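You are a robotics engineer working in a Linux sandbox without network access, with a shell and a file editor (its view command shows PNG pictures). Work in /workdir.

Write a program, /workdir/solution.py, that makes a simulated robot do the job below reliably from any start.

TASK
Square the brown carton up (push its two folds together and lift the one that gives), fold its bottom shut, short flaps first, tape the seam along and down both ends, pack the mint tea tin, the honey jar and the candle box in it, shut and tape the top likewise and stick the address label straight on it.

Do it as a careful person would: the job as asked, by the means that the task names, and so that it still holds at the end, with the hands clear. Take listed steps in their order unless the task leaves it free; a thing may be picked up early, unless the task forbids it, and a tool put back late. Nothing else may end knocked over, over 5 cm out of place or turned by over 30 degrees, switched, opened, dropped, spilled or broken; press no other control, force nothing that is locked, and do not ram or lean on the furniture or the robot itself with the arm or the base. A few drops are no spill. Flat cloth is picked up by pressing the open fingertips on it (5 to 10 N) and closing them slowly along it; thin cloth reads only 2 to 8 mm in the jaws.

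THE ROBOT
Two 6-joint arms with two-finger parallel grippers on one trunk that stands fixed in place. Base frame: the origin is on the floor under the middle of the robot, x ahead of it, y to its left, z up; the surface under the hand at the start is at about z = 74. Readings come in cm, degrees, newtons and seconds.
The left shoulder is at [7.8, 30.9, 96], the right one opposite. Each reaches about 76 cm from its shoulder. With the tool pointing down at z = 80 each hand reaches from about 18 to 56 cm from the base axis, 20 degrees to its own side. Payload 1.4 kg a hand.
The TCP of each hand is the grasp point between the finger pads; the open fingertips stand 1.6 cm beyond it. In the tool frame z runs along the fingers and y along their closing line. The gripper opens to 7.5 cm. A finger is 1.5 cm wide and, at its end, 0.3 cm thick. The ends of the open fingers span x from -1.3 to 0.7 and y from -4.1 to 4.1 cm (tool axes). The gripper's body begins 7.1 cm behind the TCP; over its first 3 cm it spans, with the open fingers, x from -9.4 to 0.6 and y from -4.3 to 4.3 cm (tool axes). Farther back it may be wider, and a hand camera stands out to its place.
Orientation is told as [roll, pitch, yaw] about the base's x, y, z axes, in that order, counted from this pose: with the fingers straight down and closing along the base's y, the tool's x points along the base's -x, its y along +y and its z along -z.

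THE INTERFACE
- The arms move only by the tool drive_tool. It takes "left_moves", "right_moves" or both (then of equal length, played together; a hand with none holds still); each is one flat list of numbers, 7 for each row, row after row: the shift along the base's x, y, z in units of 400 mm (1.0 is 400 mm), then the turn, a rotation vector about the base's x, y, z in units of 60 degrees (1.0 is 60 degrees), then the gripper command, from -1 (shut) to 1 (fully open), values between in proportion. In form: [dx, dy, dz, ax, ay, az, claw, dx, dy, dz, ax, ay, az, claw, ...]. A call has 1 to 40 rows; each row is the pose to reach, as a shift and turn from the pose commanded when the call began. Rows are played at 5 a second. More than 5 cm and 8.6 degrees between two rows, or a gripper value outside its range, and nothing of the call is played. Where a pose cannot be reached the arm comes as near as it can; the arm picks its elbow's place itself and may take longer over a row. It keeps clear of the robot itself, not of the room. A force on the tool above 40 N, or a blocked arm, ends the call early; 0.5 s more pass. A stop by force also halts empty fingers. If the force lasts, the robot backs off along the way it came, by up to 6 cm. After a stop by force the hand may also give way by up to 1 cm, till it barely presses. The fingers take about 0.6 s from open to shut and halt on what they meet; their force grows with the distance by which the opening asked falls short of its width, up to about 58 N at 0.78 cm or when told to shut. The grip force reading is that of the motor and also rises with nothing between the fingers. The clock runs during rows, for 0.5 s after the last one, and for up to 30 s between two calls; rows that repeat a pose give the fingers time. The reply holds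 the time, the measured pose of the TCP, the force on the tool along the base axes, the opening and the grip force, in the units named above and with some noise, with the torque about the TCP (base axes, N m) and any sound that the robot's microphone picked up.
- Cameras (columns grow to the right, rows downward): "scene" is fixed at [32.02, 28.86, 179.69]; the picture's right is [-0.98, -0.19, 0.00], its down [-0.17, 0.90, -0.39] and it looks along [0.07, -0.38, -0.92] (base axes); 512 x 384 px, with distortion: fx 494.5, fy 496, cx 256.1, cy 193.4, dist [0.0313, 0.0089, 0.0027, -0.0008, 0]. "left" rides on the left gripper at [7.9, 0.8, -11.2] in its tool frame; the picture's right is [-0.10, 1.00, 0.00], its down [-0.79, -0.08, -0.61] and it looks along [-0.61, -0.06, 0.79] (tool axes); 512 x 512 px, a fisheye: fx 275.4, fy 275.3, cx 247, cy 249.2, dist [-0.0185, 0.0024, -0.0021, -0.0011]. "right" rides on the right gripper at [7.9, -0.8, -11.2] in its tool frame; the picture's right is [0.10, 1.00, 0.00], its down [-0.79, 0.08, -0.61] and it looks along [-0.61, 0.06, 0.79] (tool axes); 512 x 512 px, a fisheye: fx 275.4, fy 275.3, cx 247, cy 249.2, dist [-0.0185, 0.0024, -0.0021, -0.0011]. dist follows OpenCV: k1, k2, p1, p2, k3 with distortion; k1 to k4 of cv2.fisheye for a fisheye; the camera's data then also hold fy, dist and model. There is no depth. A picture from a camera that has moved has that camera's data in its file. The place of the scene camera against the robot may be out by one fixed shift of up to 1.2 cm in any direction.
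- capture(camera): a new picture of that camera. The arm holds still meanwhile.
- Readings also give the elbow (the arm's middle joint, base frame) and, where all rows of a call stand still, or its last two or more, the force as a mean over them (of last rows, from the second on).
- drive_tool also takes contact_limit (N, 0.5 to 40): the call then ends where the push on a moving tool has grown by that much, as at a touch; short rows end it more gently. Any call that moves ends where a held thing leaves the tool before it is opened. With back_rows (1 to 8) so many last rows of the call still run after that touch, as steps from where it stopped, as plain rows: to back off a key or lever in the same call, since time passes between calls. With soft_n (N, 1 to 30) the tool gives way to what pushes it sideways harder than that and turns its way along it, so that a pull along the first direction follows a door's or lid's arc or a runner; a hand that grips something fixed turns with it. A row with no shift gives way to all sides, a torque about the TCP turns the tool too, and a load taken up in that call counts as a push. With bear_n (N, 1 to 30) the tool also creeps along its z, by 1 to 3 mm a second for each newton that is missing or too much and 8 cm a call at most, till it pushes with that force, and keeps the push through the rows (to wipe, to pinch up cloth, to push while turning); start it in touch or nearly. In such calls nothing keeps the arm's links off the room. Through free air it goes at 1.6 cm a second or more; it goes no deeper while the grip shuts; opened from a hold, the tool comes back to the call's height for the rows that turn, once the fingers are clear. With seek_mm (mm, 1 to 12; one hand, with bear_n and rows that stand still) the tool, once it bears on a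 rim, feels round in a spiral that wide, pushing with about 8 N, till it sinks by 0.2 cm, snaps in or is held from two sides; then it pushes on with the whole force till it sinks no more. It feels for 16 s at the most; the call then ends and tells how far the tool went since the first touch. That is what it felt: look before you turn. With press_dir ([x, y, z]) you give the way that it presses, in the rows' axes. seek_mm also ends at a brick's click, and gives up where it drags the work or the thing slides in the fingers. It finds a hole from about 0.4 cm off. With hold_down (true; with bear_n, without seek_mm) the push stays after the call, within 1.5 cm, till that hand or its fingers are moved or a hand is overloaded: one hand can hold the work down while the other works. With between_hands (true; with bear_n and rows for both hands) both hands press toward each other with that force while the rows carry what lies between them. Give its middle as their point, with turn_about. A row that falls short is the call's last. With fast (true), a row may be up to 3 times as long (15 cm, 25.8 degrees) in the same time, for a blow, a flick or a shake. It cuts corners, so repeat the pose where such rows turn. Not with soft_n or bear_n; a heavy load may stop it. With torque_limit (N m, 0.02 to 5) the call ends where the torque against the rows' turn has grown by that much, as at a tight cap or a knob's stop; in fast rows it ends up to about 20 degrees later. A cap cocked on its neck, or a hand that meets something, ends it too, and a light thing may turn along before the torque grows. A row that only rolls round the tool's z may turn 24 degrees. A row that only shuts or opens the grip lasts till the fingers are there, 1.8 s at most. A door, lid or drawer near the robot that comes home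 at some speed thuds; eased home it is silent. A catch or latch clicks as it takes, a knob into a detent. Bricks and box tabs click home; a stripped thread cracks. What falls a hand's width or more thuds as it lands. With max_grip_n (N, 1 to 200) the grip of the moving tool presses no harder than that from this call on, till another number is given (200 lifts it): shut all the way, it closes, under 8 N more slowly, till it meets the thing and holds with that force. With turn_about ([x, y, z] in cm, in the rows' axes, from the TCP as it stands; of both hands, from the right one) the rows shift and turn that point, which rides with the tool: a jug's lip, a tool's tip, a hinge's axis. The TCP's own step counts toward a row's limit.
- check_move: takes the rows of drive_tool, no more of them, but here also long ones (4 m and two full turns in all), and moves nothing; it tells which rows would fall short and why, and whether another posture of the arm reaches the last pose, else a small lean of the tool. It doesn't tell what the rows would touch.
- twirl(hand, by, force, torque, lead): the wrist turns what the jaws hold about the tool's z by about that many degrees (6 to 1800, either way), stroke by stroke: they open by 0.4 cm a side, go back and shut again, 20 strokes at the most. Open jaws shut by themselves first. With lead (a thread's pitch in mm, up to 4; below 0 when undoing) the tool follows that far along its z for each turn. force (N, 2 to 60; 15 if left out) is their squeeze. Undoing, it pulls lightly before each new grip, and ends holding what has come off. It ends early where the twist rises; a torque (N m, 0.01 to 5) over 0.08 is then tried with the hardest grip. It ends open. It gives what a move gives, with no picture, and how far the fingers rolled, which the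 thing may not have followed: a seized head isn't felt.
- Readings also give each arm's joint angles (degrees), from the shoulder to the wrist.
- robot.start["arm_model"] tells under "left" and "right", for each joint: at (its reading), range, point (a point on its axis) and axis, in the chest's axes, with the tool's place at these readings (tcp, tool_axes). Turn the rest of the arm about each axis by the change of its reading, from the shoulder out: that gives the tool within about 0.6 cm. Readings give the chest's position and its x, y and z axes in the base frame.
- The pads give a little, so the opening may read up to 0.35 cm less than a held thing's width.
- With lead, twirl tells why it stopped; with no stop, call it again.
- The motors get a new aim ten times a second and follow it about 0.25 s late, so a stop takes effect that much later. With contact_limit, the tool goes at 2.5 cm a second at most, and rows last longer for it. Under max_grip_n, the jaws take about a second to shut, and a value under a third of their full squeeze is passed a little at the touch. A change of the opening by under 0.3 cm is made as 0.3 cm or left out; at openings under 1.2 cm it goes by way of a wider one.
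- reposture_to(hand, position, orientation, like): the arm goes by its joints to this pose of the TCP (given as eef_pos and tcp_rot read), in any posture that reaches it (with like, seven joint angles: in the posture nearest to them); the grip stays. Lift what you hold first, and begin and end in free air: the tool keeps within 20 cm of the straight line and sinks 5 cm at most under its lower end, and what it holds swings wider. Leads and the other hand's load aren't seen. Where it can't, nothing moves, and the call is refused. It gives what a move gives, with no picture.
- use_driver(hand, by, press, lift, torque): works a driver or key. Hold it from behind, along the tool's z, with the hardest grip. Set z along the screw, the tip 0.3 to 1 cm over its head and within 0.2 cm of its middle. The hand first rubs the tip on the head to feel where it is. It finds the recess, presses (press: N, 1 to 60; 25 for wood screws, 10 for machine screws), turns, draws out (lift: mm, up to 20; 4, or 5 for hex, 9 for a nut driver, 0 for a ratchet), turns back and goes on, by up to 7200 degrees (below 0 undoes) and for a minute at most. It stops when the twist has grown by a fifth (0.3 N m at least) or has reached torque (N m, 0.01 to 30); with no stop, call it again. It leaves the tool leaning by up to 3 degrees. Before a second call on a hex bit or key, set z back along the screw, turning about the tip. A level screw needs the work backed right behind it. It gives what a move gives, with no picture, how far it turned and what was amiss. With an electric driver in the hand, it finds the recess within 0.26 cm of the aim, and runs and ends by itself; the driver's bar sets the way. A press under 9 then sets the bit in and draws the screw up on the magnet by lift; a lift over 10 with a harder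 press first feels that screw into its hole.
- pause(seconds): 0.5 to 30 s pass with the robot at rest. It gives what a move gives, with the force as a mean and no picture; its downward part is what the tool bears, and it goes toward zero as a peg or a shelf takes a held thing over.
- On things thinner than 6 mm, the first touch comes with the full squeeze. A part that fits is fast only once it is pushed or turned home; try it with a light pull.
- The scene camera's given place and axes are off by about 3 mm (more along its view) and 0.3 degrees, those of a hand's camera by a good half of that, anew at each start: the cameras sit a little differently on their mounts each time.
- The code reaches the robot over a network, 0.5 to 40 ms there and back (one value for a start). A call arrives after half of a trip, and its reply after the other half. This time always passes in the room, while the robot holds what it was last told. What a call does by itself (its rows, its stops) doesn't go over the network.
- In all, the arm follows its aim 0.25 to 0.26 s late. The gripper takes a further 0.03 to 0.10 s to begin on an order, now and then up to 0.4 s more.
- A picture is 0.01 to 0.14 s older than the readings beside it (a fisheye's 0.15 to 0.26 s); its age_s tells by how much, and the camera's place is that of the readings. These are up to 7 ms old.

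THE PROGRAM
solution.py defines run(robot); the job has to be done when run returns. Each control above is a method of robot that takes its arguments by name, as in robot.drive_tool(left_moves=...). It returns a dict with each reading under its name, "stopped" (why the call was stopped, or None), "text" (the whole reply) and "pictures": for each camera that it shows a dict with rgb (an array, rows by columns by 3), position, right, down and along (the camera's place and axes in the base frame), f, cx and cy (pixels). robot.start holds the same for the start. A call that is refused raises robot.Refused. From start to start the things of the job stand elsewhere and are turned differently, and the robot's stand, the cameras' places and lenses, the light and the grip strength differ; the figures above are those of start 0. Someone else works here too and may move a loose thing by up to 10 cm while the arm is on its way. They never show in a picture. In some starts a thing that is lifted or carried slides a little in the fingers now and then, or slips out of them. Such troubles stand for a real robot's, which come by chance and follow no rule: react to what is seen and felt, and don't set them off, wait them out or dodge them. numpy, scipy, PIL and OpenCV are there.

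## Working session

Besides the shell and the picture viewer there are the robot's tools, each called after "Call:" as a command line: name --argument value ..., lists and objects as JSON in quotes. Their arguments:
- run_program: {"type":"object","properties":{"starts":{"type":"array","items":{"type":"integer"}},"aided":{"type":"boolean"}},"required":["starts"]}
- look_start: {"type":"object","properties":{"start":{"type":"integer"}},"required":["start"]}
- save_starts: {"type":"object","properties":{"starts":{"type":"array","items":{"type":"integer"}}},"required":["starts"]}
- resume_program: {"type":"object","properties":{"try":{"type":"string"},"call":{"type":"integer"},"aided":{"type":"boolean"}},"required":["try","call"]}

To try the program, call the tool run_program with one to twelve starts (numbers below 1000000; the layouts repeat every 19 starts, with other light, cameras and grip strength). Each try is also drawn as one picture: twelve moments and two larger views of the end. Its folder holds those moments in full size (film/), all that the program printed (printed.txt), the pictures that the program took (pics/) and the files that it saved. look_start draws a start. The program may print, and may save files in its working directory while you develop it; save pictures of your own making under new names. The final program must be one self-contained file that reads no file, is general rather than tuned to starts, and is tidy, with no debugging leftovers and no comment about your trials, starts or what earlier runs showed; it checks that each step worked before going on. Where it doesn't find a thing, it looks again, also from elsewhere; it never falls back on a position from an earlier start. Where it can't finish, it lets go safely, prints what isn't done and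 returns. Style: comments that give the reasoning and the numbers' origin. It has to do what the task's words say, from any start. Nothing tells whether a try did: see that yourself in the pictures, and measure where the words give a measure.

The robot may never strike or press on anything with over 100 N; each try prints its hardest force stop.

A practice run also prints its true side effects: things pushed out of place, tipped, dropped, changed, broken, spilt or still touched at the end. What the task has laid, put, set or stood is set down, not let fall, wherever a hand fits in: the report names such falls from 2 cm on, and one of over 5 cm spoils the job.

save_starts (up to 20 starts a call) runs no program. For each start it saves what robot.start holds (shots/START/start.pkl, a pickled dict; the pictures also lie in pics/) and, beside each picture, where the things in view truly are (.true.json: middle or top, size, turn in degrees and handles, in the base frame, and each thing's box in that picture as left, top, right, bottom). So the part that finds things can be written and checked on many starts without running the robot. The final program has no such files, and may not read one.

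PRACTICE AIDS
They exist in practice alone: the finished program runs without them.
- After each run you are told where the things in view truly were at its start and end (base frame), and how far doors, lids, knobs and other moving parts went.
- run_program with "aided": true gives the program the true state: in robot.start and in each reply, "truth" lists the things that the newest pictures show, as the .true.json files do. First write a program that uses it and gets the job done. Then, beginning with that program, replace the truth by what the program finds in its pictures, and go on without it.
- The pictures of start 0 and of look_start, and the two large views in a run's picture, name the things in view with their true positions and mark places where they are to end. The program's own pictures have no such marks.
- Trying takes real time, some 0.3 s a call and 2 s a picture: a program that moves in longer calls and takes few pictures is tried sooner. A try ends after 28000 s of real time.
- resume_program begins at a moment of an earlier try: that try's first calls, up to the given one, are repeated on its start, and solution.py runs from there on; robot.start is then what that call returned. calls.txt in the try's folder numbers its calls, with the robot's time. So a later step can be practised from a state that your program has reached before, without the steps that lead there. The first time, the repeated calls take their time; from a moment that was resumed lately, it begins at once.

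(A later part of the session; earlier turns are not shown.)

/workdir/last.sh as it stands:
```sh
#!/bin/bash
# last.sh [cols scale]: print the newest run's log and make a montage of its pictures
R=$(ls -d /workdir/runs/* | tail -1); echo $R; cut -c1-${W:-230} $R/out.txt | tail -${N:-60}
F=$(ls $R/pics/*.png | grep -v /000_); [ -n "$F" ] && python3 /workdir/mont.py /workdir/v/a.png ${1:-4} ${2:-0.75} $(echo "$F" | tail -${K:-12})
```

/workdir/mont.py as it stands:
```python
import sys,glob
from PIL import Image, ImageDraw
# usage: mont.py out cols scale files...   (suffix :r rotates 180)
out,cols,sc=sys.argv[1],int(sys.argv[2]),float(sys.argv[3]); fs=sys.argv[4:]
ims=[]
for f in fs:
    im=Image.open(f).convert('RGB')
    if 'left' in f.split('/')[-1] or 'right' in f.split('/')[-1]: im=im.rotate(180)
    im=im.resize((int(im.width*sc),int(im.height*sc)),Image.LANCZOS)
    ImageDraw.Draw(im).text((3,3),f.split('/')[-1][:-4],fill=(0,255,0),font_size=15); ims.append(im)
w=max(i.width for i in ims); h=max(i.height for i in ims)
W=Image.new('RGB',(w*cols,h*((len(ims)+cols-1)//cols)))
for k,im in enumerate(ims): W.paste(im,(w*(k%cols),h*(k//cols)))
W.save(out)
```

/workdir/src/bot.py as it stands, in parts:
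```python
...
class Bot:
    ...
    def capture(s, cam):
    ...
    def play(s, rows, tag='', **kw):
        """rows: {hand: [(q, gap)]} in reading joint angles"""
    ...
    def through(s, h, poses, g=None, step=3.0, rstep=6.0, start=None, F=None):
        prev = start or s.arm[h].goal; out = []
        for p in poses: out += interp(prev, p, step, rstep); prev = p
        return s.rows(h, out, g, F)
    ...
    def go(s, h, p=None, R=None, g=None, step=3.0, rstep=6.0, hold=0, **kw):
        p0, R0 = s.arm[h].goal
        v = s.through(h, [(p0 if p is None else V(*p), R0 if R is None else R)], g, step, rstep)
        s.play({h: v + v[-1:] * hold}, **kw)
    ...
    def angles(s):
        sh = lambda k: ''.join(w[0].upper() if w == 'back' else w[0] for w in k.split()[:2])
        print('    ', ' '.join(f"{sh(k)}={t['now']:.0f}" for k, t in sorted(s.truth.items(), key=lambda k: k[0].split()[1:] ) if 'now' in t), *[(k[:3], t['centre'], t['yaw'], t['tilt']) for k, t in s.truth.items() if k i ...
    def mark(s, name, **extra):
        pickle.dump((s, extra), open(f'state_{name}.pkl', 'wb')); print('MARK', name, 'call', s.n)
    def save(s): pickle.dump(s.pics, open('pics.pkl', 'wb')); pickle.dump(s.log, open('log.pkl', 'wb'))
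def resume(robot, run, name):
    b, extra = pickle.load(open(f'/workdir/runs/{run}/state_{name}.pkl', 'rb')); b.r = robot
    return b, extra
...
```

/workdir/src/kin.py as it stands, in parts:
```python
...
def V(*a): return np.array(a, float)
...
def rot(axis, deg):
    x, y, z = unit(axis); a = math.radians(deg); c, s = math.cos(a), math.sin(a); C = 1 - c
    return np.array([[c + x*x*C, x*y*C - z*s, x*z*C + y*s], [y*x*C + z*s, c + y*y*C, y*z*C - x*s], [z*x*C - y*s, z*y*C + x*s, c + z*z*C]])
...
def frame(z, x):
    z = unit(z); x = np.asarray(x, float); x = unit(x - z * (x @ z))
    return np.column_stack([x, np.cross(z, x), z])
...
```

```bash
cd /workdir; K=3 ./last.sh 3 0.8
```

```text
/workdir/runs/008_start18
[6] 2 l 39.4 3.2 75.5 e -0.5 0.0 0.1 r -0 1 -0 F -5 6 4
[6] 2 r 42.6 -34.8 75.8 e -0.1 0.4 0.0 r 1 0 0 F 5 -3 -1
     lb=0 Bb=0 fb=0 lt=0 ft=0 Bt=0 lw=2 Bw=178 ('bro', [40.7, -7.8, 74.2], -85.0, 0) ('red', [40.6, -50.0, 76.9], 0.0, 0)
[7] 5 l 39.4 3.2 75.5 e -0.5 -0.1 0.1 r -0 1 -0 F -6 10 4
[7] 5 r 42.6 -34.8 76.1 e -0.1 0.5 -0.2 r 1 0 0 F 1 -6 -2
     lb=0 Bb=0 fb=0 lt=0 ft=0 Bt=0 lw=2 Bw=178 ('bro', [40.7, -7.8, 74.2], -85.0, 0) ('red', [40.6, -50.0, 76.9], 0.0, 0)
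[8] 8 l 39.4 3.2 75.5 e -0.4 -0.2 0.2 r -0 1 -0 F -4 11 4
[8] 8 r 42.6 -34.8 76.5 e -0.1 0.6 -0.1 r 1 1 0 F 1 -7 -2
     lb=0 Bb=0 fb=0 lt=0 ft=0 Bt=0 lw=2 Bw=178 ('bro', [40.8, -7.8, 74.3], -85.0, 1) ('red', [40.6, -50.0, 76.9], 0.0, 0)
[9] 11 l 39.4 3.2 75.5 e -0.4 -0.3 0.2 r -0 1 -0 F -6 15 4
[9] 11 r 42.6 -34.8 76.9 e -0.2 0.7 0.1 r 1 1 0 F 1 -10 -4
     lb=0 Bb=0 fb=0 lt=0 ft=0 Bt=0 lw=2 Bw=178 ('bro', [40.7, -7.8, 74.5], -85.0, 2) ('red', [40.6, -50.0, 76.9], 0.0, 0)
[10] 14 l 39.4 3.2 75.5 e -0.4 -0.4 0.2 r -0 1 -0 F -6 17 4
[10] 14 r 42.6 -34.8 77.0 e -0.2 0.9 0.1 r 1 1 0 F 2 -11 -2
     lb=0 Bb=0 fb=0 lt=0 ft=0 Bt=0 lw=2 Bw=178 ('bro', [40.7, -7.8, 74.6], -86.0, 2) ('red', [40.6, -50.0, 76.9], 0.0, 0)
[11] 17 l 39.4 3.2 75.5 e -0.4 -0.5 0.2 r -1 1 -0 F -7 20 4
[11] 17 r 42.6 -34.8 77.0 e -0.2 0.9 0.2 r 1 1 0 F 3 -14 -3
     lb=0 Bb=0 fb=0 lt=0 ft=0 Bt=0 lw=2 Bw=178 ('bro', [40.7, -7.8, 74.6], -86.0, 2) ('red', [40.6, -50.0, 76.9], 0.0, 0)
[12] 20 l 39.4 3.2 75.5 e -0.4 -0.5 0.3 r -1 1 -0 F -6 21 4
[12] 20 r 42.6 -34.8 77.0 e -0.2 1.1 0.4 r 2 1 0 F 5 -17 -2
     lb=0 Bb=0 fb=0 lt=0 ft=0 Bt=0 lw=2 Bw=178 ('bro', [40.7, -7.8, 74.6], -86.0, 2) ('red', [40.6, -50.0, 76.9], 0.0, 0)
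[13] 24 l 39.4 3.2 75.5 e -0.3 -0.7 0.3 r -1 1 -0 F -6 26 4
[13] 24 r 42.6 -34.8 77.0 e -0.3 1.2 0.5 r 2 1 0 F 4 -20 -2
     lb=0 Bb=0 fb=0 lt=0 ft=0 Bt=0 lw=2 Bw=178 ('bro', [40.7, -7.8, 74.7], -86.0, 2) ('red', [40.6, -50.0, 76.9], 0.0, 0)
[14] 28 l 39.4 3.2 75.5 e -0.3 -0.8 0.3 r -1 0 -0 F -2 28 3
[14] 28 r 42.6 -34.8 77.0 e -0.3 1.4 0.6 r 2 1 0 F 5 -23 -1
     lb=0 Bb=0 fb=0 lt=0 ft=0 Bt=0 lw=2 Bw=178 ('bro', [40.7, -7.8, 74.7], -86.0, 3) ('red', [40.6, -50.0, 76.9], 0.0, 0)
     rb=-0 lb=0 Bb=0 fb=0 lt=0 ft=0 lw=2 rw=2 Bw=178 ('bro', [40.7, -7.8, 74.7], -86.0, 3) ('red', [40.6, -50.0, 76.9], 0.0, 0)
MARK push call 17
```

View /workdir/v/a.png

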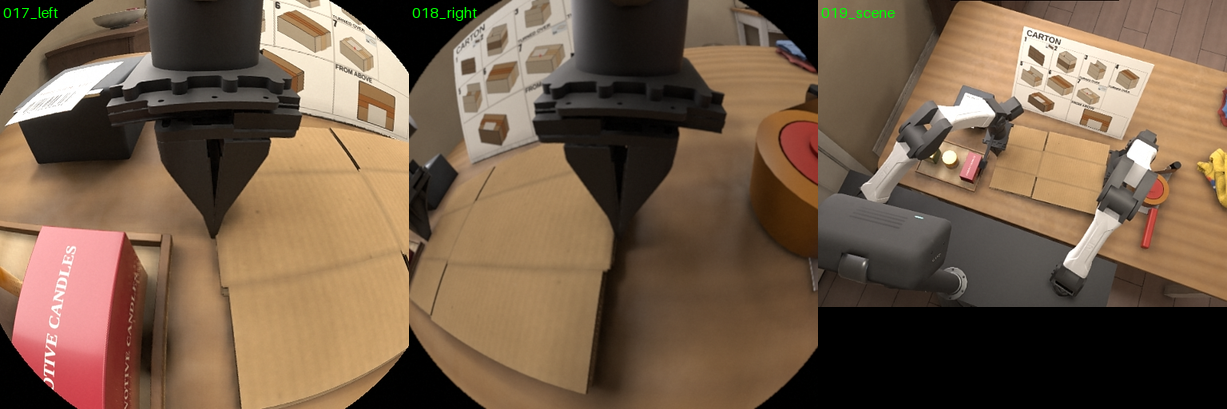

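```bash
cd /workdir; cat > src/exp.py <<'E'
from bot import *
def tip(p, R, off=(-0.3, 0, 1.6)): return V(*p) - R @ V(*off), R
def run(robot):
    b, _ = resume(robot, '007_start18', 'down')
    try:
        C = V(40.68, -8.1, 74); ex = rot(Z, -85.2) @ X; ey = np.cross(Z, ex)
        W = lambda u, v, z: C + ex * u + ey * v + Z * z
        RL = rot(ey, -3) @ frame(-Z, -ey); RR = frame(-Z, -ey)
        b.go('right', *tip(W(30, 0, 3), RR))
        b.go('left', *tip(W(-8, 0, 0.1), RL), step=0.7); b.angles()
        RL = rot(ey, -28) @ frame(-Z, -ey) @ rot(Z, 0)
        b.play({'left': b.through('left', [tip(W(-8.5, -2, 0.2), RL)], step=1), 'right': b.through('right', [tip(W(31.5, 0, 3), RR), tip(W(31.5, 0, 0.4), RR)], step=1)}); b.angles()
        b.play({'left': b.through('left', [tip(W(-8.2, -2, -0.2), RL)], step=1), 'right': b.through('right', [tip(W(29.9, -2, 0.3), RR)], step=0.5)}); b.angles()
        b.capture('left'); b.capture('right'); b.mark('down')
        for F in (2, 5, 8, 11, 14, 17, 20, 24, 28):
            z = 0.3 + max(0, F - 11) / 10
            b.play({'left': b.through('left', [tip(W(-8.0, -2, -0.1), RL)], F=ex*F-Z*2)*2, 'right': b.through('right', [tip(W(29.6, -2, z), RR)], F=-ex*F)*2}, tag=F); b.angles()
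            if b.truth.get('back wall', {'now': 180})['now'] < 170: break
        b.capture('left'); b.capture('right'); b.capture('scene'); b.angles(); b.mark('push')
    finally: b.save()
E
```

```text
(no output)
```

Call:
resume_program --try "007_start18" --call 5 --aided true

```text
start 18: the program ran to its end; ended at 23 s after 18 calls; force stops 0; side effects: parcel is still touched; parcel back is still touched; picture: runs/009_start18/film.png
truly, at the start (base frame, cm): brown carton middle [40.7, -8.1, 74.2], turned -85.0 degrees; mint tea tin middle [31.5, 24.4, 78.0], turned -90.0 degrees; brown carton inside top [36.5, -8.5, 81.8], turned -85.0 degrees; honey jar middle [31.5, 17.0, 77.8], turned -90.0 degrees; candle box middle [31.5, 9.6, 77.1], turned 0.0 degrees; address label middle [49.4, 17.0, 81.5], turned -90.0 degrees; brown carton front bottom flap middle [32.1, -8.8, 74.2], turned to 0.0 degrees (shut 90.0, open 0.0); brown carton left bottom flap middle [32.2, -5.3, 74.8], turned to 0.0 degrees (shut 90.0, open 0.0); brown carton left wall middle [40.4, -4.6, 74.8], turned to 2.0 degrees (shut 90.0, open 0.0); brown carton back bottom flap middle [33.3, -23.8, 75.1], turned to 0.0 degrees (shut 90.0, open 0.0); brown carton back wall middle [41.9, -23.1, 75.1], turned to 178.0 degrees (shut 90.0, open 0.0); brown carton left top flap middle [48.7, -4.0, 74.8], turned to 0.0 degrees (shut 90.0, open 0.0); brown carton front top flap middle [49.3, -7.4, 74.2], turned to 0.0 degrees (shut 90.0, open 0.0); brown carton back top flap middle [50.5, -22.4, 75.1], turned to 0.0 degrees (shut 90.0, open 0.0); gift tray middle [31.5, 17.0, 74.7], turned -90.0 degrees; leaflet middle [69.0, -15.0, 87.3], turned -90.0 degrees
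truly, at the end (base frame, cm): brown carton middle [41.1, -11.0, 74.2], turned -86.0 degrees; mint tea tin middle [31.5, 24.4, 78.0], turned -90.0 degrees; brown carton inside top [36.9, -11.3, 81.9], turned -86.0 degrees; honey jar middle [31.5, 17.0, 77.8], turned -90.0 degrees; candle box middle [31.5, 9.6, 77.1], turned 0.0 degrees; address label middle [49.4, 17.0, 81.5], turned -90.0 degrees; brown carton left wall middle [40.8, -7.3, 76.1], turned to 11.7 degrees (shut 90.0, open 0.0); brown carton right bottom flap middle [34.1, -29.9, 75.7], turned to -0.0 degrees (shut 90.0, open 0.0); brown carton left bottom flap middle [32.6, -7.9, 76.1], turned to -0.0 degrees (shut 90.0, open 0.0); brown carton back wall middle [42.0, -25.7, 77.6], turned to 168.3 degrees (shut 90.0, open 0.0); brown carton back bottom flap middle [33.4, -26.2, 77.6], turned to -0.0 degrees (shut 90.0, open 0.0); brown carton left top flap middle [49.0, -6.8, 76.1], turned to 0.0 degrees (shut 90.0, open 0.0); red tape gun middle [40.6, -50.0, 76.9], turned 0.0 degrees; brown carton front bottom flap middle [32.5, -11.6, 74.2], turned to 0.1 degrees (shut 90.0, open 0.0); brown carton front top flap middle [49.7, -10.4, 74.2], turned to 0.0 degrees (shut 90.0, open 0.0); brown carton back top flap middle [50.6, -25.1, 77.6], turned to 0.0 degrees (shut 90.0, open 0.0)
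truly, parts that move: brown carton front bottom flap turns from 90 (shut) to 0 (open) degrees: 0 at the start, 0 to 0.1 on the way, 0.1 at the end; brown carton left bottom flap turns from 90 (shut) to 0 (open) degrees: 0 at the start, 0 to 0 on the way, -0 at the end; brown carton left wall turns from 90 (shut) to 0 (open) degrees: 2 at the start, 2 to 11.7 on the way, 11.7 at the end; brown carton back bottom flap turns from 90 (shut) to 0 (open) degrees: 0 at the start, 0 to 0 on the way, -0 at the end; brown carton back wall turns from 90 (shut) to 0 (open) degrees: 178 at the start, 168.3 to 178 on the way, 168.3 at the end; brown carton left top flap turns from 90 (shut) to 0 (open) degrees: 0 at the start, 0 to 0 on the way, 0 at the end; brown carton front top flap turns from 90 (shut) to 0 (open) degrees: 0 at the start, 0 to 0 on the way, 0 at the end; brown carton back top flap turns from 90 (shut) to 0 (open) degrees: 0 at the start, 0 to 0 on the way, 0 at the end
wall 19
```

```bash
cd /workdir; K=5 ./last.sh 5 0.6
```

```text
/workdir/runs/009_start18
[6]  r 42.9 -38.0 78.6 e 0.3 0.4 0.1 r 1 -1 0 F 5 -1 -2
[7]  l 39.7 -0.1 75.7 e -0.3 0.7 -0.0 r 1 1 0 F -6 5 2
     lb=0 fb=0 Bb=0 lt=0 ft=0 Bt=0 lw=2 Bw=178 ('bro', [41.0, -10.4, 74.2], -86.0, 0) ('red', [40.6, -50.0, 76.9], 0.0, 0)
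[8]  l 37.6 0.9 75.6 e 0.4 0.5 -0.0 r 1 -1 1 F 4 -0 0
[8]  r 43.0 -39.5 76.0 e -0.1 -0.1 -0.0 r -0 0 -0 F 0 1 2
     lb=0 fb=0 Bb=0 lt=0 ft=0 Bt=0 lw=2 Bw=178 ('bro', [41.0, -10.5, 74.2], -86.0, 0) ('red', [40.6, -50.0, 76.9], 0.0, 0)
[9]  l 37.6 0.6 75.2 e 0.0 0.1 0.2 r 0 -0 0 F -6 5 5
[9]  r 40.9 -38.1 75.9 e -0.1 -0.2 -0.0 r -0 0 -0 F 4 -2 -3
     lb=0 Bb=0 fb=0 lt=0 ft=0 Bt=0 lw=2 Bw=178 ('bro', [41.0, -10.7, 74.2], -85.0, 0) ('red', [40.6, -50.0, 76.9], 0.0, 0)
MARK down call 11
[12] 2 l 37.7 0.4 75.3 e -0.0 0.2 0.1 r 0 0 0 F -5 6 6
[12] 2 r 40.9 -37.8 75.9 e -0.4 0.4 -0.1 r 1 1 -0 F 4 -2 -2
     rb=-0 lb=0 Bb=0 fb=0 lt=0 ft=0 Bt=0 lw=2 Bw=178 ('bro', [41.0, -10.8, 74.2], -85.0, 0) ('red', [40.6, -50.0, 76.9], 0.0, 0)
[13] 5 l 37.7 0.4 75.3 e 0.0 0.2 0.1 r 0 0 0 F -5 9 6
[13] 5 r 40.9 -37.8 75.9 e -0.5 0.5 -0.2 r 1 1 -0 F 4 -4 -1
     rb=-0 lb=0 Bb=0 fb=0 lt=0 ft=0 Bt=0 lw=2 Bw=178 ('bro', [41.0, -10.8, 74.2], -85.0, 0) ('red', [40.6, -50.0, 76.9], 0.0, 0)
[14] 8 l 37.7 0.4 75.3 e 0.1 0.1 0.2 r 0 0 0 F -4 11 5
[14] 8 r 40.9 -37.8 75.9 e -0.6 0.6 -0.1 r 1 1 -0 F 4 -7 -3
     rb=-0 lb=0 Bb=0 fb=0 lt=0 ft=0 Bt=0 lw=2 Bw=178 ('bro', [41.0, -10.8, 74.2], -85.0, 0) ('red', [40.6, -50.0, 76.9], 0.0, 0)
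[15] 11 l 37.7 0.4 75.3 e 0.1 -0.0 0.3 r 0 0 0 F -3 12 5
[15] 11 r 40.9 -37.8 75.9 e -0.7 0.8 -0.2 r 1 1 -0 F 4 -10 -1
     rb=-0 lb=0 Bb=0 fb=0 lt=0 ft=0 Bt=0 lw=2 Bw=178 ('bro', [41.0, -10.8, 74.2], -85.0, 0) ('red', [40.6, -50.0, 76.9], 0.0, 0)
[16] 14 l 37.7 0.4 75.3 e 0.1 -0.1 0.3 r -0 0 0 F -4 16 5
[16] 14 r 40.9 -37.8 76.2 e -0.8 0.9 -0.1 r 1 1 -0 F 1 -12 -3
     rb=-0 lb=0 Bb=0 fb=0 lt=0 ft=0 Bt=0 lw=2 Bw=178 ('bro', [40.9, -10.8, 74.3], -85.0, 1) ('red', [40.6, -50.0, 76.9], 0.0, 0)
[17] 17 l 37.7 0.4 75.3 e 0.1 -0.2 0.3 r -0 0 0 F -5 17 4
[17] 17 r 40.9 -37.8 76.5 e -0.8 1.0 -0.0 r 1 2 -0 F 1 -14 -4
     rb=-0 lb=0 Bb=0 fb=0 lt=0 ft=0 Bt=0 lw=2 Bw=178 ('bro', [40.9, -10.8, 74.4], -85.0, 1) ('red', [40.6, -50.0, 76.9], 0.0, 0)
[18] 20 l 37.7 0.4 75.3 e 0.1 -0.2 0.3 r -0 0 0 F -6 21 5
[18] 20 r 40.9 -37.8 76.8 e -0.8 1.1 0.1 r 2 2 -0 F 0 -16 -2
     rb=-0 lb=0 Bb=0 fb=0 lt=0 ft=0 Bt=0 lw=2 Bw=178 ('bro', [40.9, -10.8, 74.5], -86.0, 2) ('red', [40.6, -50.0, 76.9], 0.0, 0)
[19] 24 l 37.7 0.4 75.3 e 0.2 -0.4 0.4 r -1 -0 0 F -5 26 4
[19] 24 r 40.9 -37.8 77.2 e -0.9 1.2 0.3 r 2 2 -0 F 2 -22 0
     rb=-0 lb=-0 Bb=-0 fb=0 lt=0 ft=0 Bt=0 lw=9 Bw=171 ('bro', [40.9, -10.9, 74.2], -86.0, 0) ('red', [40.6, -50.0, 76.9], 0.0, 0)
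[20] 28 l 37.7 0.4 75.3 e 0.4 -0.6 0.5 r -1 -1 0 F -2 25 2
[20] 28 r 40.9 -37.8 77.6 e -1.0 1.4 0.6 r 2 3 -1 F 1 -21 2
     rb=-0 lb=-0 Bb=-0 fb=0 lt=0 ft=0 Bt=0 lw=12 Bw=168 ('bro', [41.1, -11.0, 74.2], -86.0, 0) ('red', [40.6, -50.0, 76.9], 0.0, 0)
     rb=-0 lb=-0 Bb=-0 fb=0 lt=0 ft=0 Bt=0 lw=12 Bw=168 ('bro', [41.1, -11.0, 74.2], -86.0, 0) ('red', [40.6, -50.0, 76.9], 0.0, 0)
MARK push call 23
```

View /workdir/v/a.png

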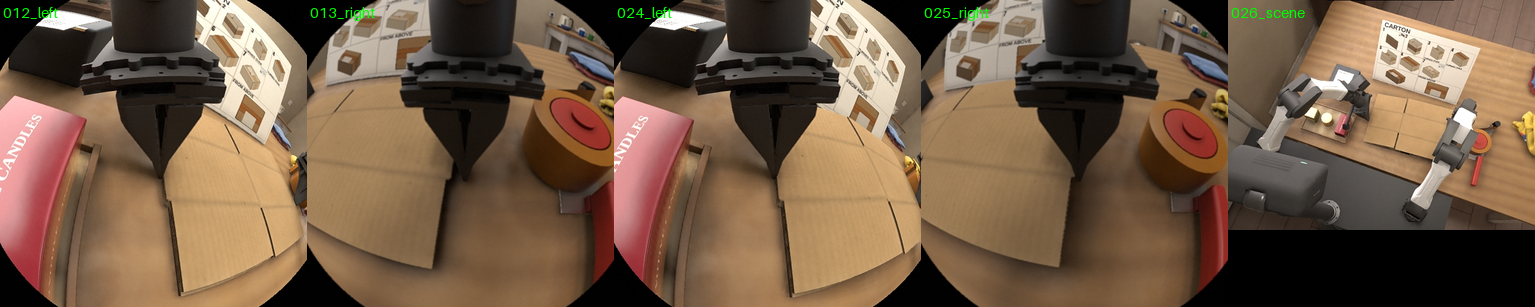

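```bash
cd /workdir && ls && cat solution.py && cat src/kin.py && cat src/bot.py && cat src/exp.py && cat last.sh
```

```text
cal.py
fitm.py
last.sh
mont.py
pics
runs
shots
solution.py
src
start0
t.py
v
import sys; sys.path.insert(0, '/workdir/src')
def run(robot):
    import exp, time, contextlib, traceback
    t = time.time()
    with open('out.txt', 'w', buffering=1) as f, contextlib.redirect_stdout(f):
        try: exp.run(robot)
        except Exception: traceback.print_exc(file=f); sys.stderr.write('EXC\n')
    print('wall', round(time.time() - t))
import math
import numpy as np
from scipy.spatial.transform import Rotation as Rot

R_DOWN = np.diag([-1.0, 1.0, -1.0])
def V(*a): return np.array(a, float)
def rpy(r, p, y):
    return Rot.from_euler('xyz', [r, p, y], degrees=True).as_matrix() @ R_DOWN
def to_rpy(R):
    return Rot.from_matrix(R @ R_DOWN.T).as_euler('xyz', degrees=True)
def unit(v):
    v = np.asarray(v, float); return v / np.linalg.norm(v)
def rot(axis, deg):
    x, y, z = unit(axis); a = math.radians(deg); c, s = math.cos(a), math.sin(a); C = 1 - c
    return np.array([[c + x*x*C, x*y*C - z*s, x*z*C + y*s], [y*x*C + z*s, c + y*y*C, y*z*C - x*s], [z*x*C - y*s, z*y*C + x*s, c + z*z*C]])
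def rotvec(R): return Rot.from_matrix(R).as_rotvec(degrees=True)
def from_rotvec(w): return Rot.from_rotvec(w, degrees=True).as_matrix()
def frame(z, x):
    z = unit(z); x = np.asarray(x, float); x = unit(x - z * (x @ z))
    return np.column_stack([x, np.cross(z, x), z])
X, Y, Z = np.eye(3)
SIDE = {'left': 1, 'right': -1}
L1, L2, BEND, L3 = 26.4, 25.22, 13.76, 7.41
WRIST = V(-4.395, 0, -16.6)
QMIN = V(-148, -88, 2, -88, 2, -118); QMAX = V(173, 118, 175, 88, 178, 118)

def fk(h, q, full=False):
    s = SIDE[h]
    az = math.radians(-s * q[0]); e = V(math.cos(az), math.sin(az), 0); n = V(-e[1], e[0], 0)
    d = lambda a: e * math.sin(math.radians(a)) + Z * math.cos(math.radians(a))
    base = V(6, 30 * s, 96); p2 = base + 2 * e
    p3 = p2 + L1 * d(q[1]); p4 = p3 + L2 * d(q[1] + q[2] - BEND)
    a = q[1] + q[2] + q[3]; w = p4 + L3 * d(a)
    a5 = d(a + 90); R = np.column_stack([a5, n, d(a)])
    R = rot(-s * a5, q[4] - 90) @ R
    R = R @ rot(-s * Z, q[5])
    p = w - R @ WRIST
    if full:
        return p, R, [base, p2, p3, p4, w, w], [-s * Z, n, n, n, -s * a5, -s * R[:, 2]]
    return p, R

def ik(h, p, R):
    """joint angles and the margin to the nearest limit (negative: out of reach)"""
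    s = SIDE[h]
    w = p + R @ WRIST; b = w - V(6, 30 * s, 96)
    az = math.atan2(b[1], b[0]); e = V(math.cos(az), math.sin(az), 0); n = V(-e[1], e[0], 0)
    z = R[:, 2]; a = math.degrees(math.atan2(z @ e, z[2])) % 360
    if a > 330: a -= 360
    q5 = 90 + s * math.degrees(math.asin(max(-1, min(1, z @ n))))
    sa, ca = math.sin(math.radians(a)), math.cos(math.radians(a))
    a5 = e * ca - Z * sa
    q6 = s * math.degrees(math.atan2(a5 @ R[:, 1], a5 @ R[:, 0]))
    r = math.hypot(b[0], b[1]) - 2 - L3 * sa; hh = b[2] - L3 * ca
    D = math.hypot(r, hh); c = (D * D - L1 * L1 - L2 * L2) / (2 * L1 * L2)
    el = math.acos(max(-1, min(1, c)))
    q2 = math.degrees(math.atan2(r, hh) - math.atan2(L2 * math.sin(el), L1 + L2 * math.cos(el)))
    q3 = math.degrees(el) + BEND
    q = V(-s * math.degrees(az), q2, q3, a - q2 - q3, q5, q6)
    m = min((q - QMIN).min(), (QMAX - q).min(), (L1 + L2 - 0.6 - D) * 5)
    return q, m

def jac(h, q):
    p, R, pts, ax = fk(h, q, True)
    return np.array([np.r_[np.cross(a, p - c), a] for c, a in zip(pts, ax)]).T

def grav(h, q):
    p, R, pts, ax = fk(h, q, True)
    e = np.cross(ax[1], Z)
    ms = [(1.2, (pts[1] + pts[2]) / 2), (1.0, (pts[2] + pts[3]) / 2), (0.45, pts[3]), (0.35, pts[4]), (0.75, pts[4] + R @ V(0.5, 0, 6))]
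    return sum(m * 0.098 * ((c - pts[1]) @ e) for m, c in ms)
import math, pickle, time
import numpy as np
from kin import *
from cam import Cam
np.set_printoptions(precision=2, suppress=True, linewidth=200)
HANDS = ('left', 'right')
KP = V(80, 80, 80, 10, 10, 10)
class Unreachable(Exception): pass
class Stopped(Exception): pass

class Arm:
    def __init__(s, h, reply):
        s.h = h; s.off = np.zeros(6); s.t = np.zeros(3); s.bias = V(0, 0, -0.2, 0, 0, 0)
        s.read(reply); s.sync(); s.g = s.gap
    def read(s, r):
        s.rp, s.rR = V(*r[s.h + '_eef_pos']), rpy(*r[s.h + '_tcp_rot'])
        s.q = (ik(s.h, s.rp, s.rR)[0] + np.delete(r[s.h + '_joint angles'], 2)) / 2
        s.gap, s.squeeze, s.force = r[s.h + '_finger_gap'], r[s.h + '_grasp_force'], V(*r[s.h + '_force'])
    def sync(s):
        s.cmd = (s.rp, s.rR); s.aim = s.q.copy(); s.dirs = np.zeros(6)
    def pose_of(s, q):
        p, R = fk(s.h, q + s.off); return p + s.t, R
    def solve(s, p, R):
        q, m = ik(s.h, p - s.t, R); q = q - s.off
        el = math.radians(q[2] - BEND)
        return q, min(m + 20, (q - QMIN).min() - 1.5, (QMAX - q).min() - 1.5, q[2] - 34, q[2] + s.off[2] - 34)
    @property
    def pose(s): return s.pose_of(s.q)
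    @property
    def goal(s): return s.pose_of(s.aim)
    def give(s, q, F):
        J = jac(s.h, q + s.off); J[:3] /= 100
        return np.degrees(J.T @ np.r_[F, np.zeros(6 - len(F))] / KP)
    def friction(s, q): return V(0.3, 0.3 + 0.11 * abs(grav(s.h, q)), 0.8, 0.68, 0.78, 0.62)

def interp(a, b, step=3.0, rstep=6.0, n=None):
    (p0, R0), (p1, R1) = a, b
    w = rotvec(R1 @ R0.T)
    n = n or max(1, math.ceil(max(np.linalg.norm(p1 - p0) / step, np.linalg.norm(w) / rstep)))
    return [(p0 + (p1 - p0) * i / n, from_rotvec(w * i / n) @ R0) for i in range(1, n + 1)]

class Bot:
    def __init__(s, robot):
        s.r = robot; s.last = robot.start; s.n = 0; s.log = []; s.pics = []
        s.arm = {h: Arm(h, robot.start) for h in HANDS}
        s.truth = {t['name']: t for t in robot.start.get('truth', [])}
    def __getstate__(s):
        d = dict(s.__dict__); d['r'] = None; d['log'] = []; d['pics'] = []; d['last'] = {k: v for k, v in s.last.items() if k != 'pictures'}; return d
    def capture(s, cam):
        r = s.r.capture(camera=cam); s.n += 1
        s.truth = {t['name'].replace('brown carton ', ''): t for t in r.get('truth', [])}
        c = Cam(r['pictures'][cam])
        if cam in HANDS:
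            a = s.arm[cam]; p, R = a.pose
            c.mount = (a.rR.T @ (c.p - a.rp), a.rR.T @ c.R); c.q = a.q.copy(); c.gap = a.gap
            c.p, c.R = p + R @ c.mount[0], R @ c.mount[1]
        c.name = cam; c.n = s.n; c.truth = s.truth; c.hands = {h: (s.arm[h].pose, s.arm[h].gap, s.arm[h].q + s.arm[h].off) for h in HANDS}
        s.pics.append(c)
        return c
    def play(s, rows, tag='', **kw):
        """rows: {hand: [(q, gap)]} in reading joint angles"""
        n = max(len(v) for v in rows.values()); cmds = {}
        for h, v in rows.items():
            a = s.arm[h]; v = v + v[-1:] * (n - len(v)); out = []; prev = a.aim; dirs = a.dirs.copy()
            for q, g, F in v:
                d = q - prev
                dirs = np.clip(dirs + d / 0.1, -1, 1)
                lead = dirs * a.friction(q) + a.bias + (0 if F is None else a.give(q, F))
                out.append((fk(h, np.clip(q + lead, QMIN + 0.3, QMAX - 0.3)), g, q, dirs)); prev = q
            cmds[h] = out
        # split steps that the friction lead made too long
        seq = []; prev = {h: s.arm[h].cmd for h in rows}
        for i in range(n):
            k = max(len(interp(prev[h], cmds[h][i][0], 4.9, 8.4)) for h in rows)
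            sub = {h: interp(prev[h], cmds[h][i][0], n=k) for h in rows}
            seq += [{h: (sub[h][j],) + cmds[h][i][1:] for h in rows} for j in range(k)]
            prev = {h: cmds[h][i][0] for h in rows}
        for i in range(0, len(seq), 40):
            part = seq[i:i + 40]; args = {}
            for h in rows:
                p0, R0 = s.arm[h].cmd
                args[h + '_moves'] = [float(x) for r in part for x in np.r_[(r[h][0][0] - p0) / 40, rotvec(r[h][0][1] @ R0.T) / 60, np.clip(r[h][1] / 3.75 - 1, -1, 1)]]
            s.last = s.r.drive_tool(**args, **kw); s.n += 1
            s.truth = {t['name'].replace('brown carton ', ''): t for t in s.last.get('truth', [])}
            for h in HANDS: s.arm[h].read(s.last)
            for h in rows:
                a = s.arm[h]; a.cmd, a.g, a.aim, a.dirs = part[-1][h]
                (p, R), (pg, Rg) = a.pose, a.goal
                s.log.append((h, a.q.copy(), ik(h, *a.cmd)[0], a.force, V(*s.last[h + '_torque'])))
                f = lambda v, d=1: ' '.join(f'{x:.{d}f}' for x in v)
                print(f"[{s.n}] {tag} {h[0]} {f(pg)} e {f(p - pg)} r {f(rotvec(R @ Rg.T), 0)} F {f(a.force, 0)}" + (f" gap {a.gap}" if abs(a.gap - a.g) > 0.15 else ''))
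            extra = [l for l in s.last['text'].split('\n') if not l.startswith(('clock', 'left_', 'right_', 'chest', 'left joints', 'right joints'))]
            if extra or s.last['stopped']: print('   !!', s.last['stopped'], extra)
            if s.last['stopped'] or any('out of reach' in l for l in extra):
                for h in rows: s.arm[h].sync()
                raise Stopped(s.last['stopped'] or 'out of reach')
    def rows(s, h, poses, g=None, F=None):
        a = s.arm[h]; out = []
        for i, (p, R) in enumerate(poses):
            q, m = a.solve(p, R)
            if m < 0: raise Unreachable(f'{h} cannot reach {p} {to_rpy(R)} q={q}')
            out.append((q, a.g if g is None else g, F))
        return out
    def through(s, h, poses, g=None, step=3.0, rstep=6.0, start=None, F=None):
        prev = start or s.arm[h].goal; out = []
        for p in poses: out += interp(prev, p, step, rstep); prev = p
        return s.rows(h, out, g, F)
    def swing(s, h, p, R, g=None):
        a = s.arm[h]; q1 = s.rows(h, [(V(*p), R)])[0][0]; q0 = a.aim
        ps = [fk(h, q0 + (q1 - q0) * t) for t in np.linspace(0, 1, 11)]
        n = max(len(interp(u, v, 0.4, 0.75)) for u, v in zip(ps, ps[1:]))
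        return [(q0 + (q1 - q0) * i / n, a.g if g is None else g, None) for i in range(1, n + 1)]
    def go(s, h, p=None, R=None, g=None, step=3.0, rstep=6.0, hold=0, **kw):
        p0, R0 = s.arm[h].goal
        v = s.through(h, [(p0 if p is None else V(*p), R0 if R is None else R)], g, step, rstep)
        s.play({h: v + v[-1:] * hold}, **kw)
    def jgo(s, h, p, R, g=None, hold=0, **kw):
        v = s.swing(h, p, R, g); s.play({h: v + v[-1:] * hold}, **kw)
    def angles(s):
        sh = lambda k: ''.join(w[0].upper() if w == 'back' else w[0] for w in k.split()[:2])
        print('    ', ' '.join(f"{sh(k)}={t['now']:.0f}" for k, t in sorted(s.truth.items(), key=lambda k: k[0].split()[1:] ) if 'now' in t), *[(k[:3], t['centre'], t['yaw'], t['tilt']) for k, t in s.truth.items() if k in ('brown carton', 'red tape gun')])
    def mark(s, name, **extra):
        pickle.dump((s, extra), open(f'state_{name}.pkl', 'wb')); print('MARK', name, 'call', s.n)
    def save(s): pickle.dump(s.pics, open('pics.pkl', 'wb')); pickle.dump(s.log, open('log.pkl', 'wb'))
def resume(robot, run, name):
    b, extra = pickle.load(open(f'/workdir/runs/{run}/state_{name}.pkl', 'rb')); b.r = robot
    return b, extra
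def dev18(b):
    b.arm['right'].off = V(0.13, -1.08, 0.48, 10.61, -2.74, -1.46); b.arm['right'].t = V(3.95, -0.9, -1.1)
    b.arm['left'].off = V(0.09, -0.03, 1.58, 1.1, 1.2, -3.2); b.arm['left'].t = V(0.77, -0.74, 0.46)
from bot import *
def tip(p, R, off=(-0.3, 0, 1.6)): return V(*p) - R @ V(*off), R
def run(robot):
    b, _ = resume(robot, '007_start18', 'down')
    try:
        C = V(40.68, -8.1, 74); ex = rot(Z, -85.2) @ X; ey = np.cross(Z, ex)
        W = lambda u, v, z: C + ex * u + ey * v + Z * z
        RL = rot(ey, -3) @ frame(-Z, -ey); RR = frame(-Z, -ey)
        b.go('right', *tip(W(30, 0, 3), RR))
        b.go('left', *tip(W(-8, 0, 0.1), RL), step=0.7); b.angles()
        RL = rot(ey, -28) @ frame(-Z, -ey) @ rot(Z, 0)
        b.play({'left': b.through('left', [tip(W(-8.5, -2, 0.2), RL)], step=1), 'right': b.through('right', [tip(W(31.5, 0, 3), RR), tip(W(31.5, 0, 0.4), RR)], step=1)}); b.angles()
        b.play({'left': b.through('left', [tip(W(-8.2, -2, -0.2), RL)], step=1), 'right': b.through('right', [tip(W(29.9, -2, 0.3), RR)], step=0.5)}); b.angles()
        b.capture('left'); b.capture('right'); b.mark('down')
        for F in (2, 5, 8, 11, 14, 17, 20, 24, 28):
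            z = 0.3 + max(0, F - 11) / 10
            b.play({'left': b.through('left', [tip(W(-8.0, -2, -0.1), RL)], F=ex*F-Z*2)*2, 'right': b.through('right', [tip(W(29.6, -2, z), RR)], F=-ex*F)*2}, tag=F); b.angles()
            if b.truth.get('back wall', {'now': 180})['now'] < 170: break
        b.capture('left'); b.capture('right'); b.capture('scene'); b.angles(); b.mark('push')
    finally: b.save()
#!/bin/bash
# last.sh [cols scale]: print the newest run's log and make a montage of its pictures
R=$(ls -d /workdir/runs/* | tail -1); echo $R; cut -c1-${W:-230} $R/out.txt | tail -${N:-60}
F=$(ls $R/pics/*.png | grep -v /000_); [ -n "$F" ] && python3 /workdir/mont.py /workdir/v/a.png ${1:-4} ${2:-0.75} $(echo "$F" | tail -${K:-12})
```

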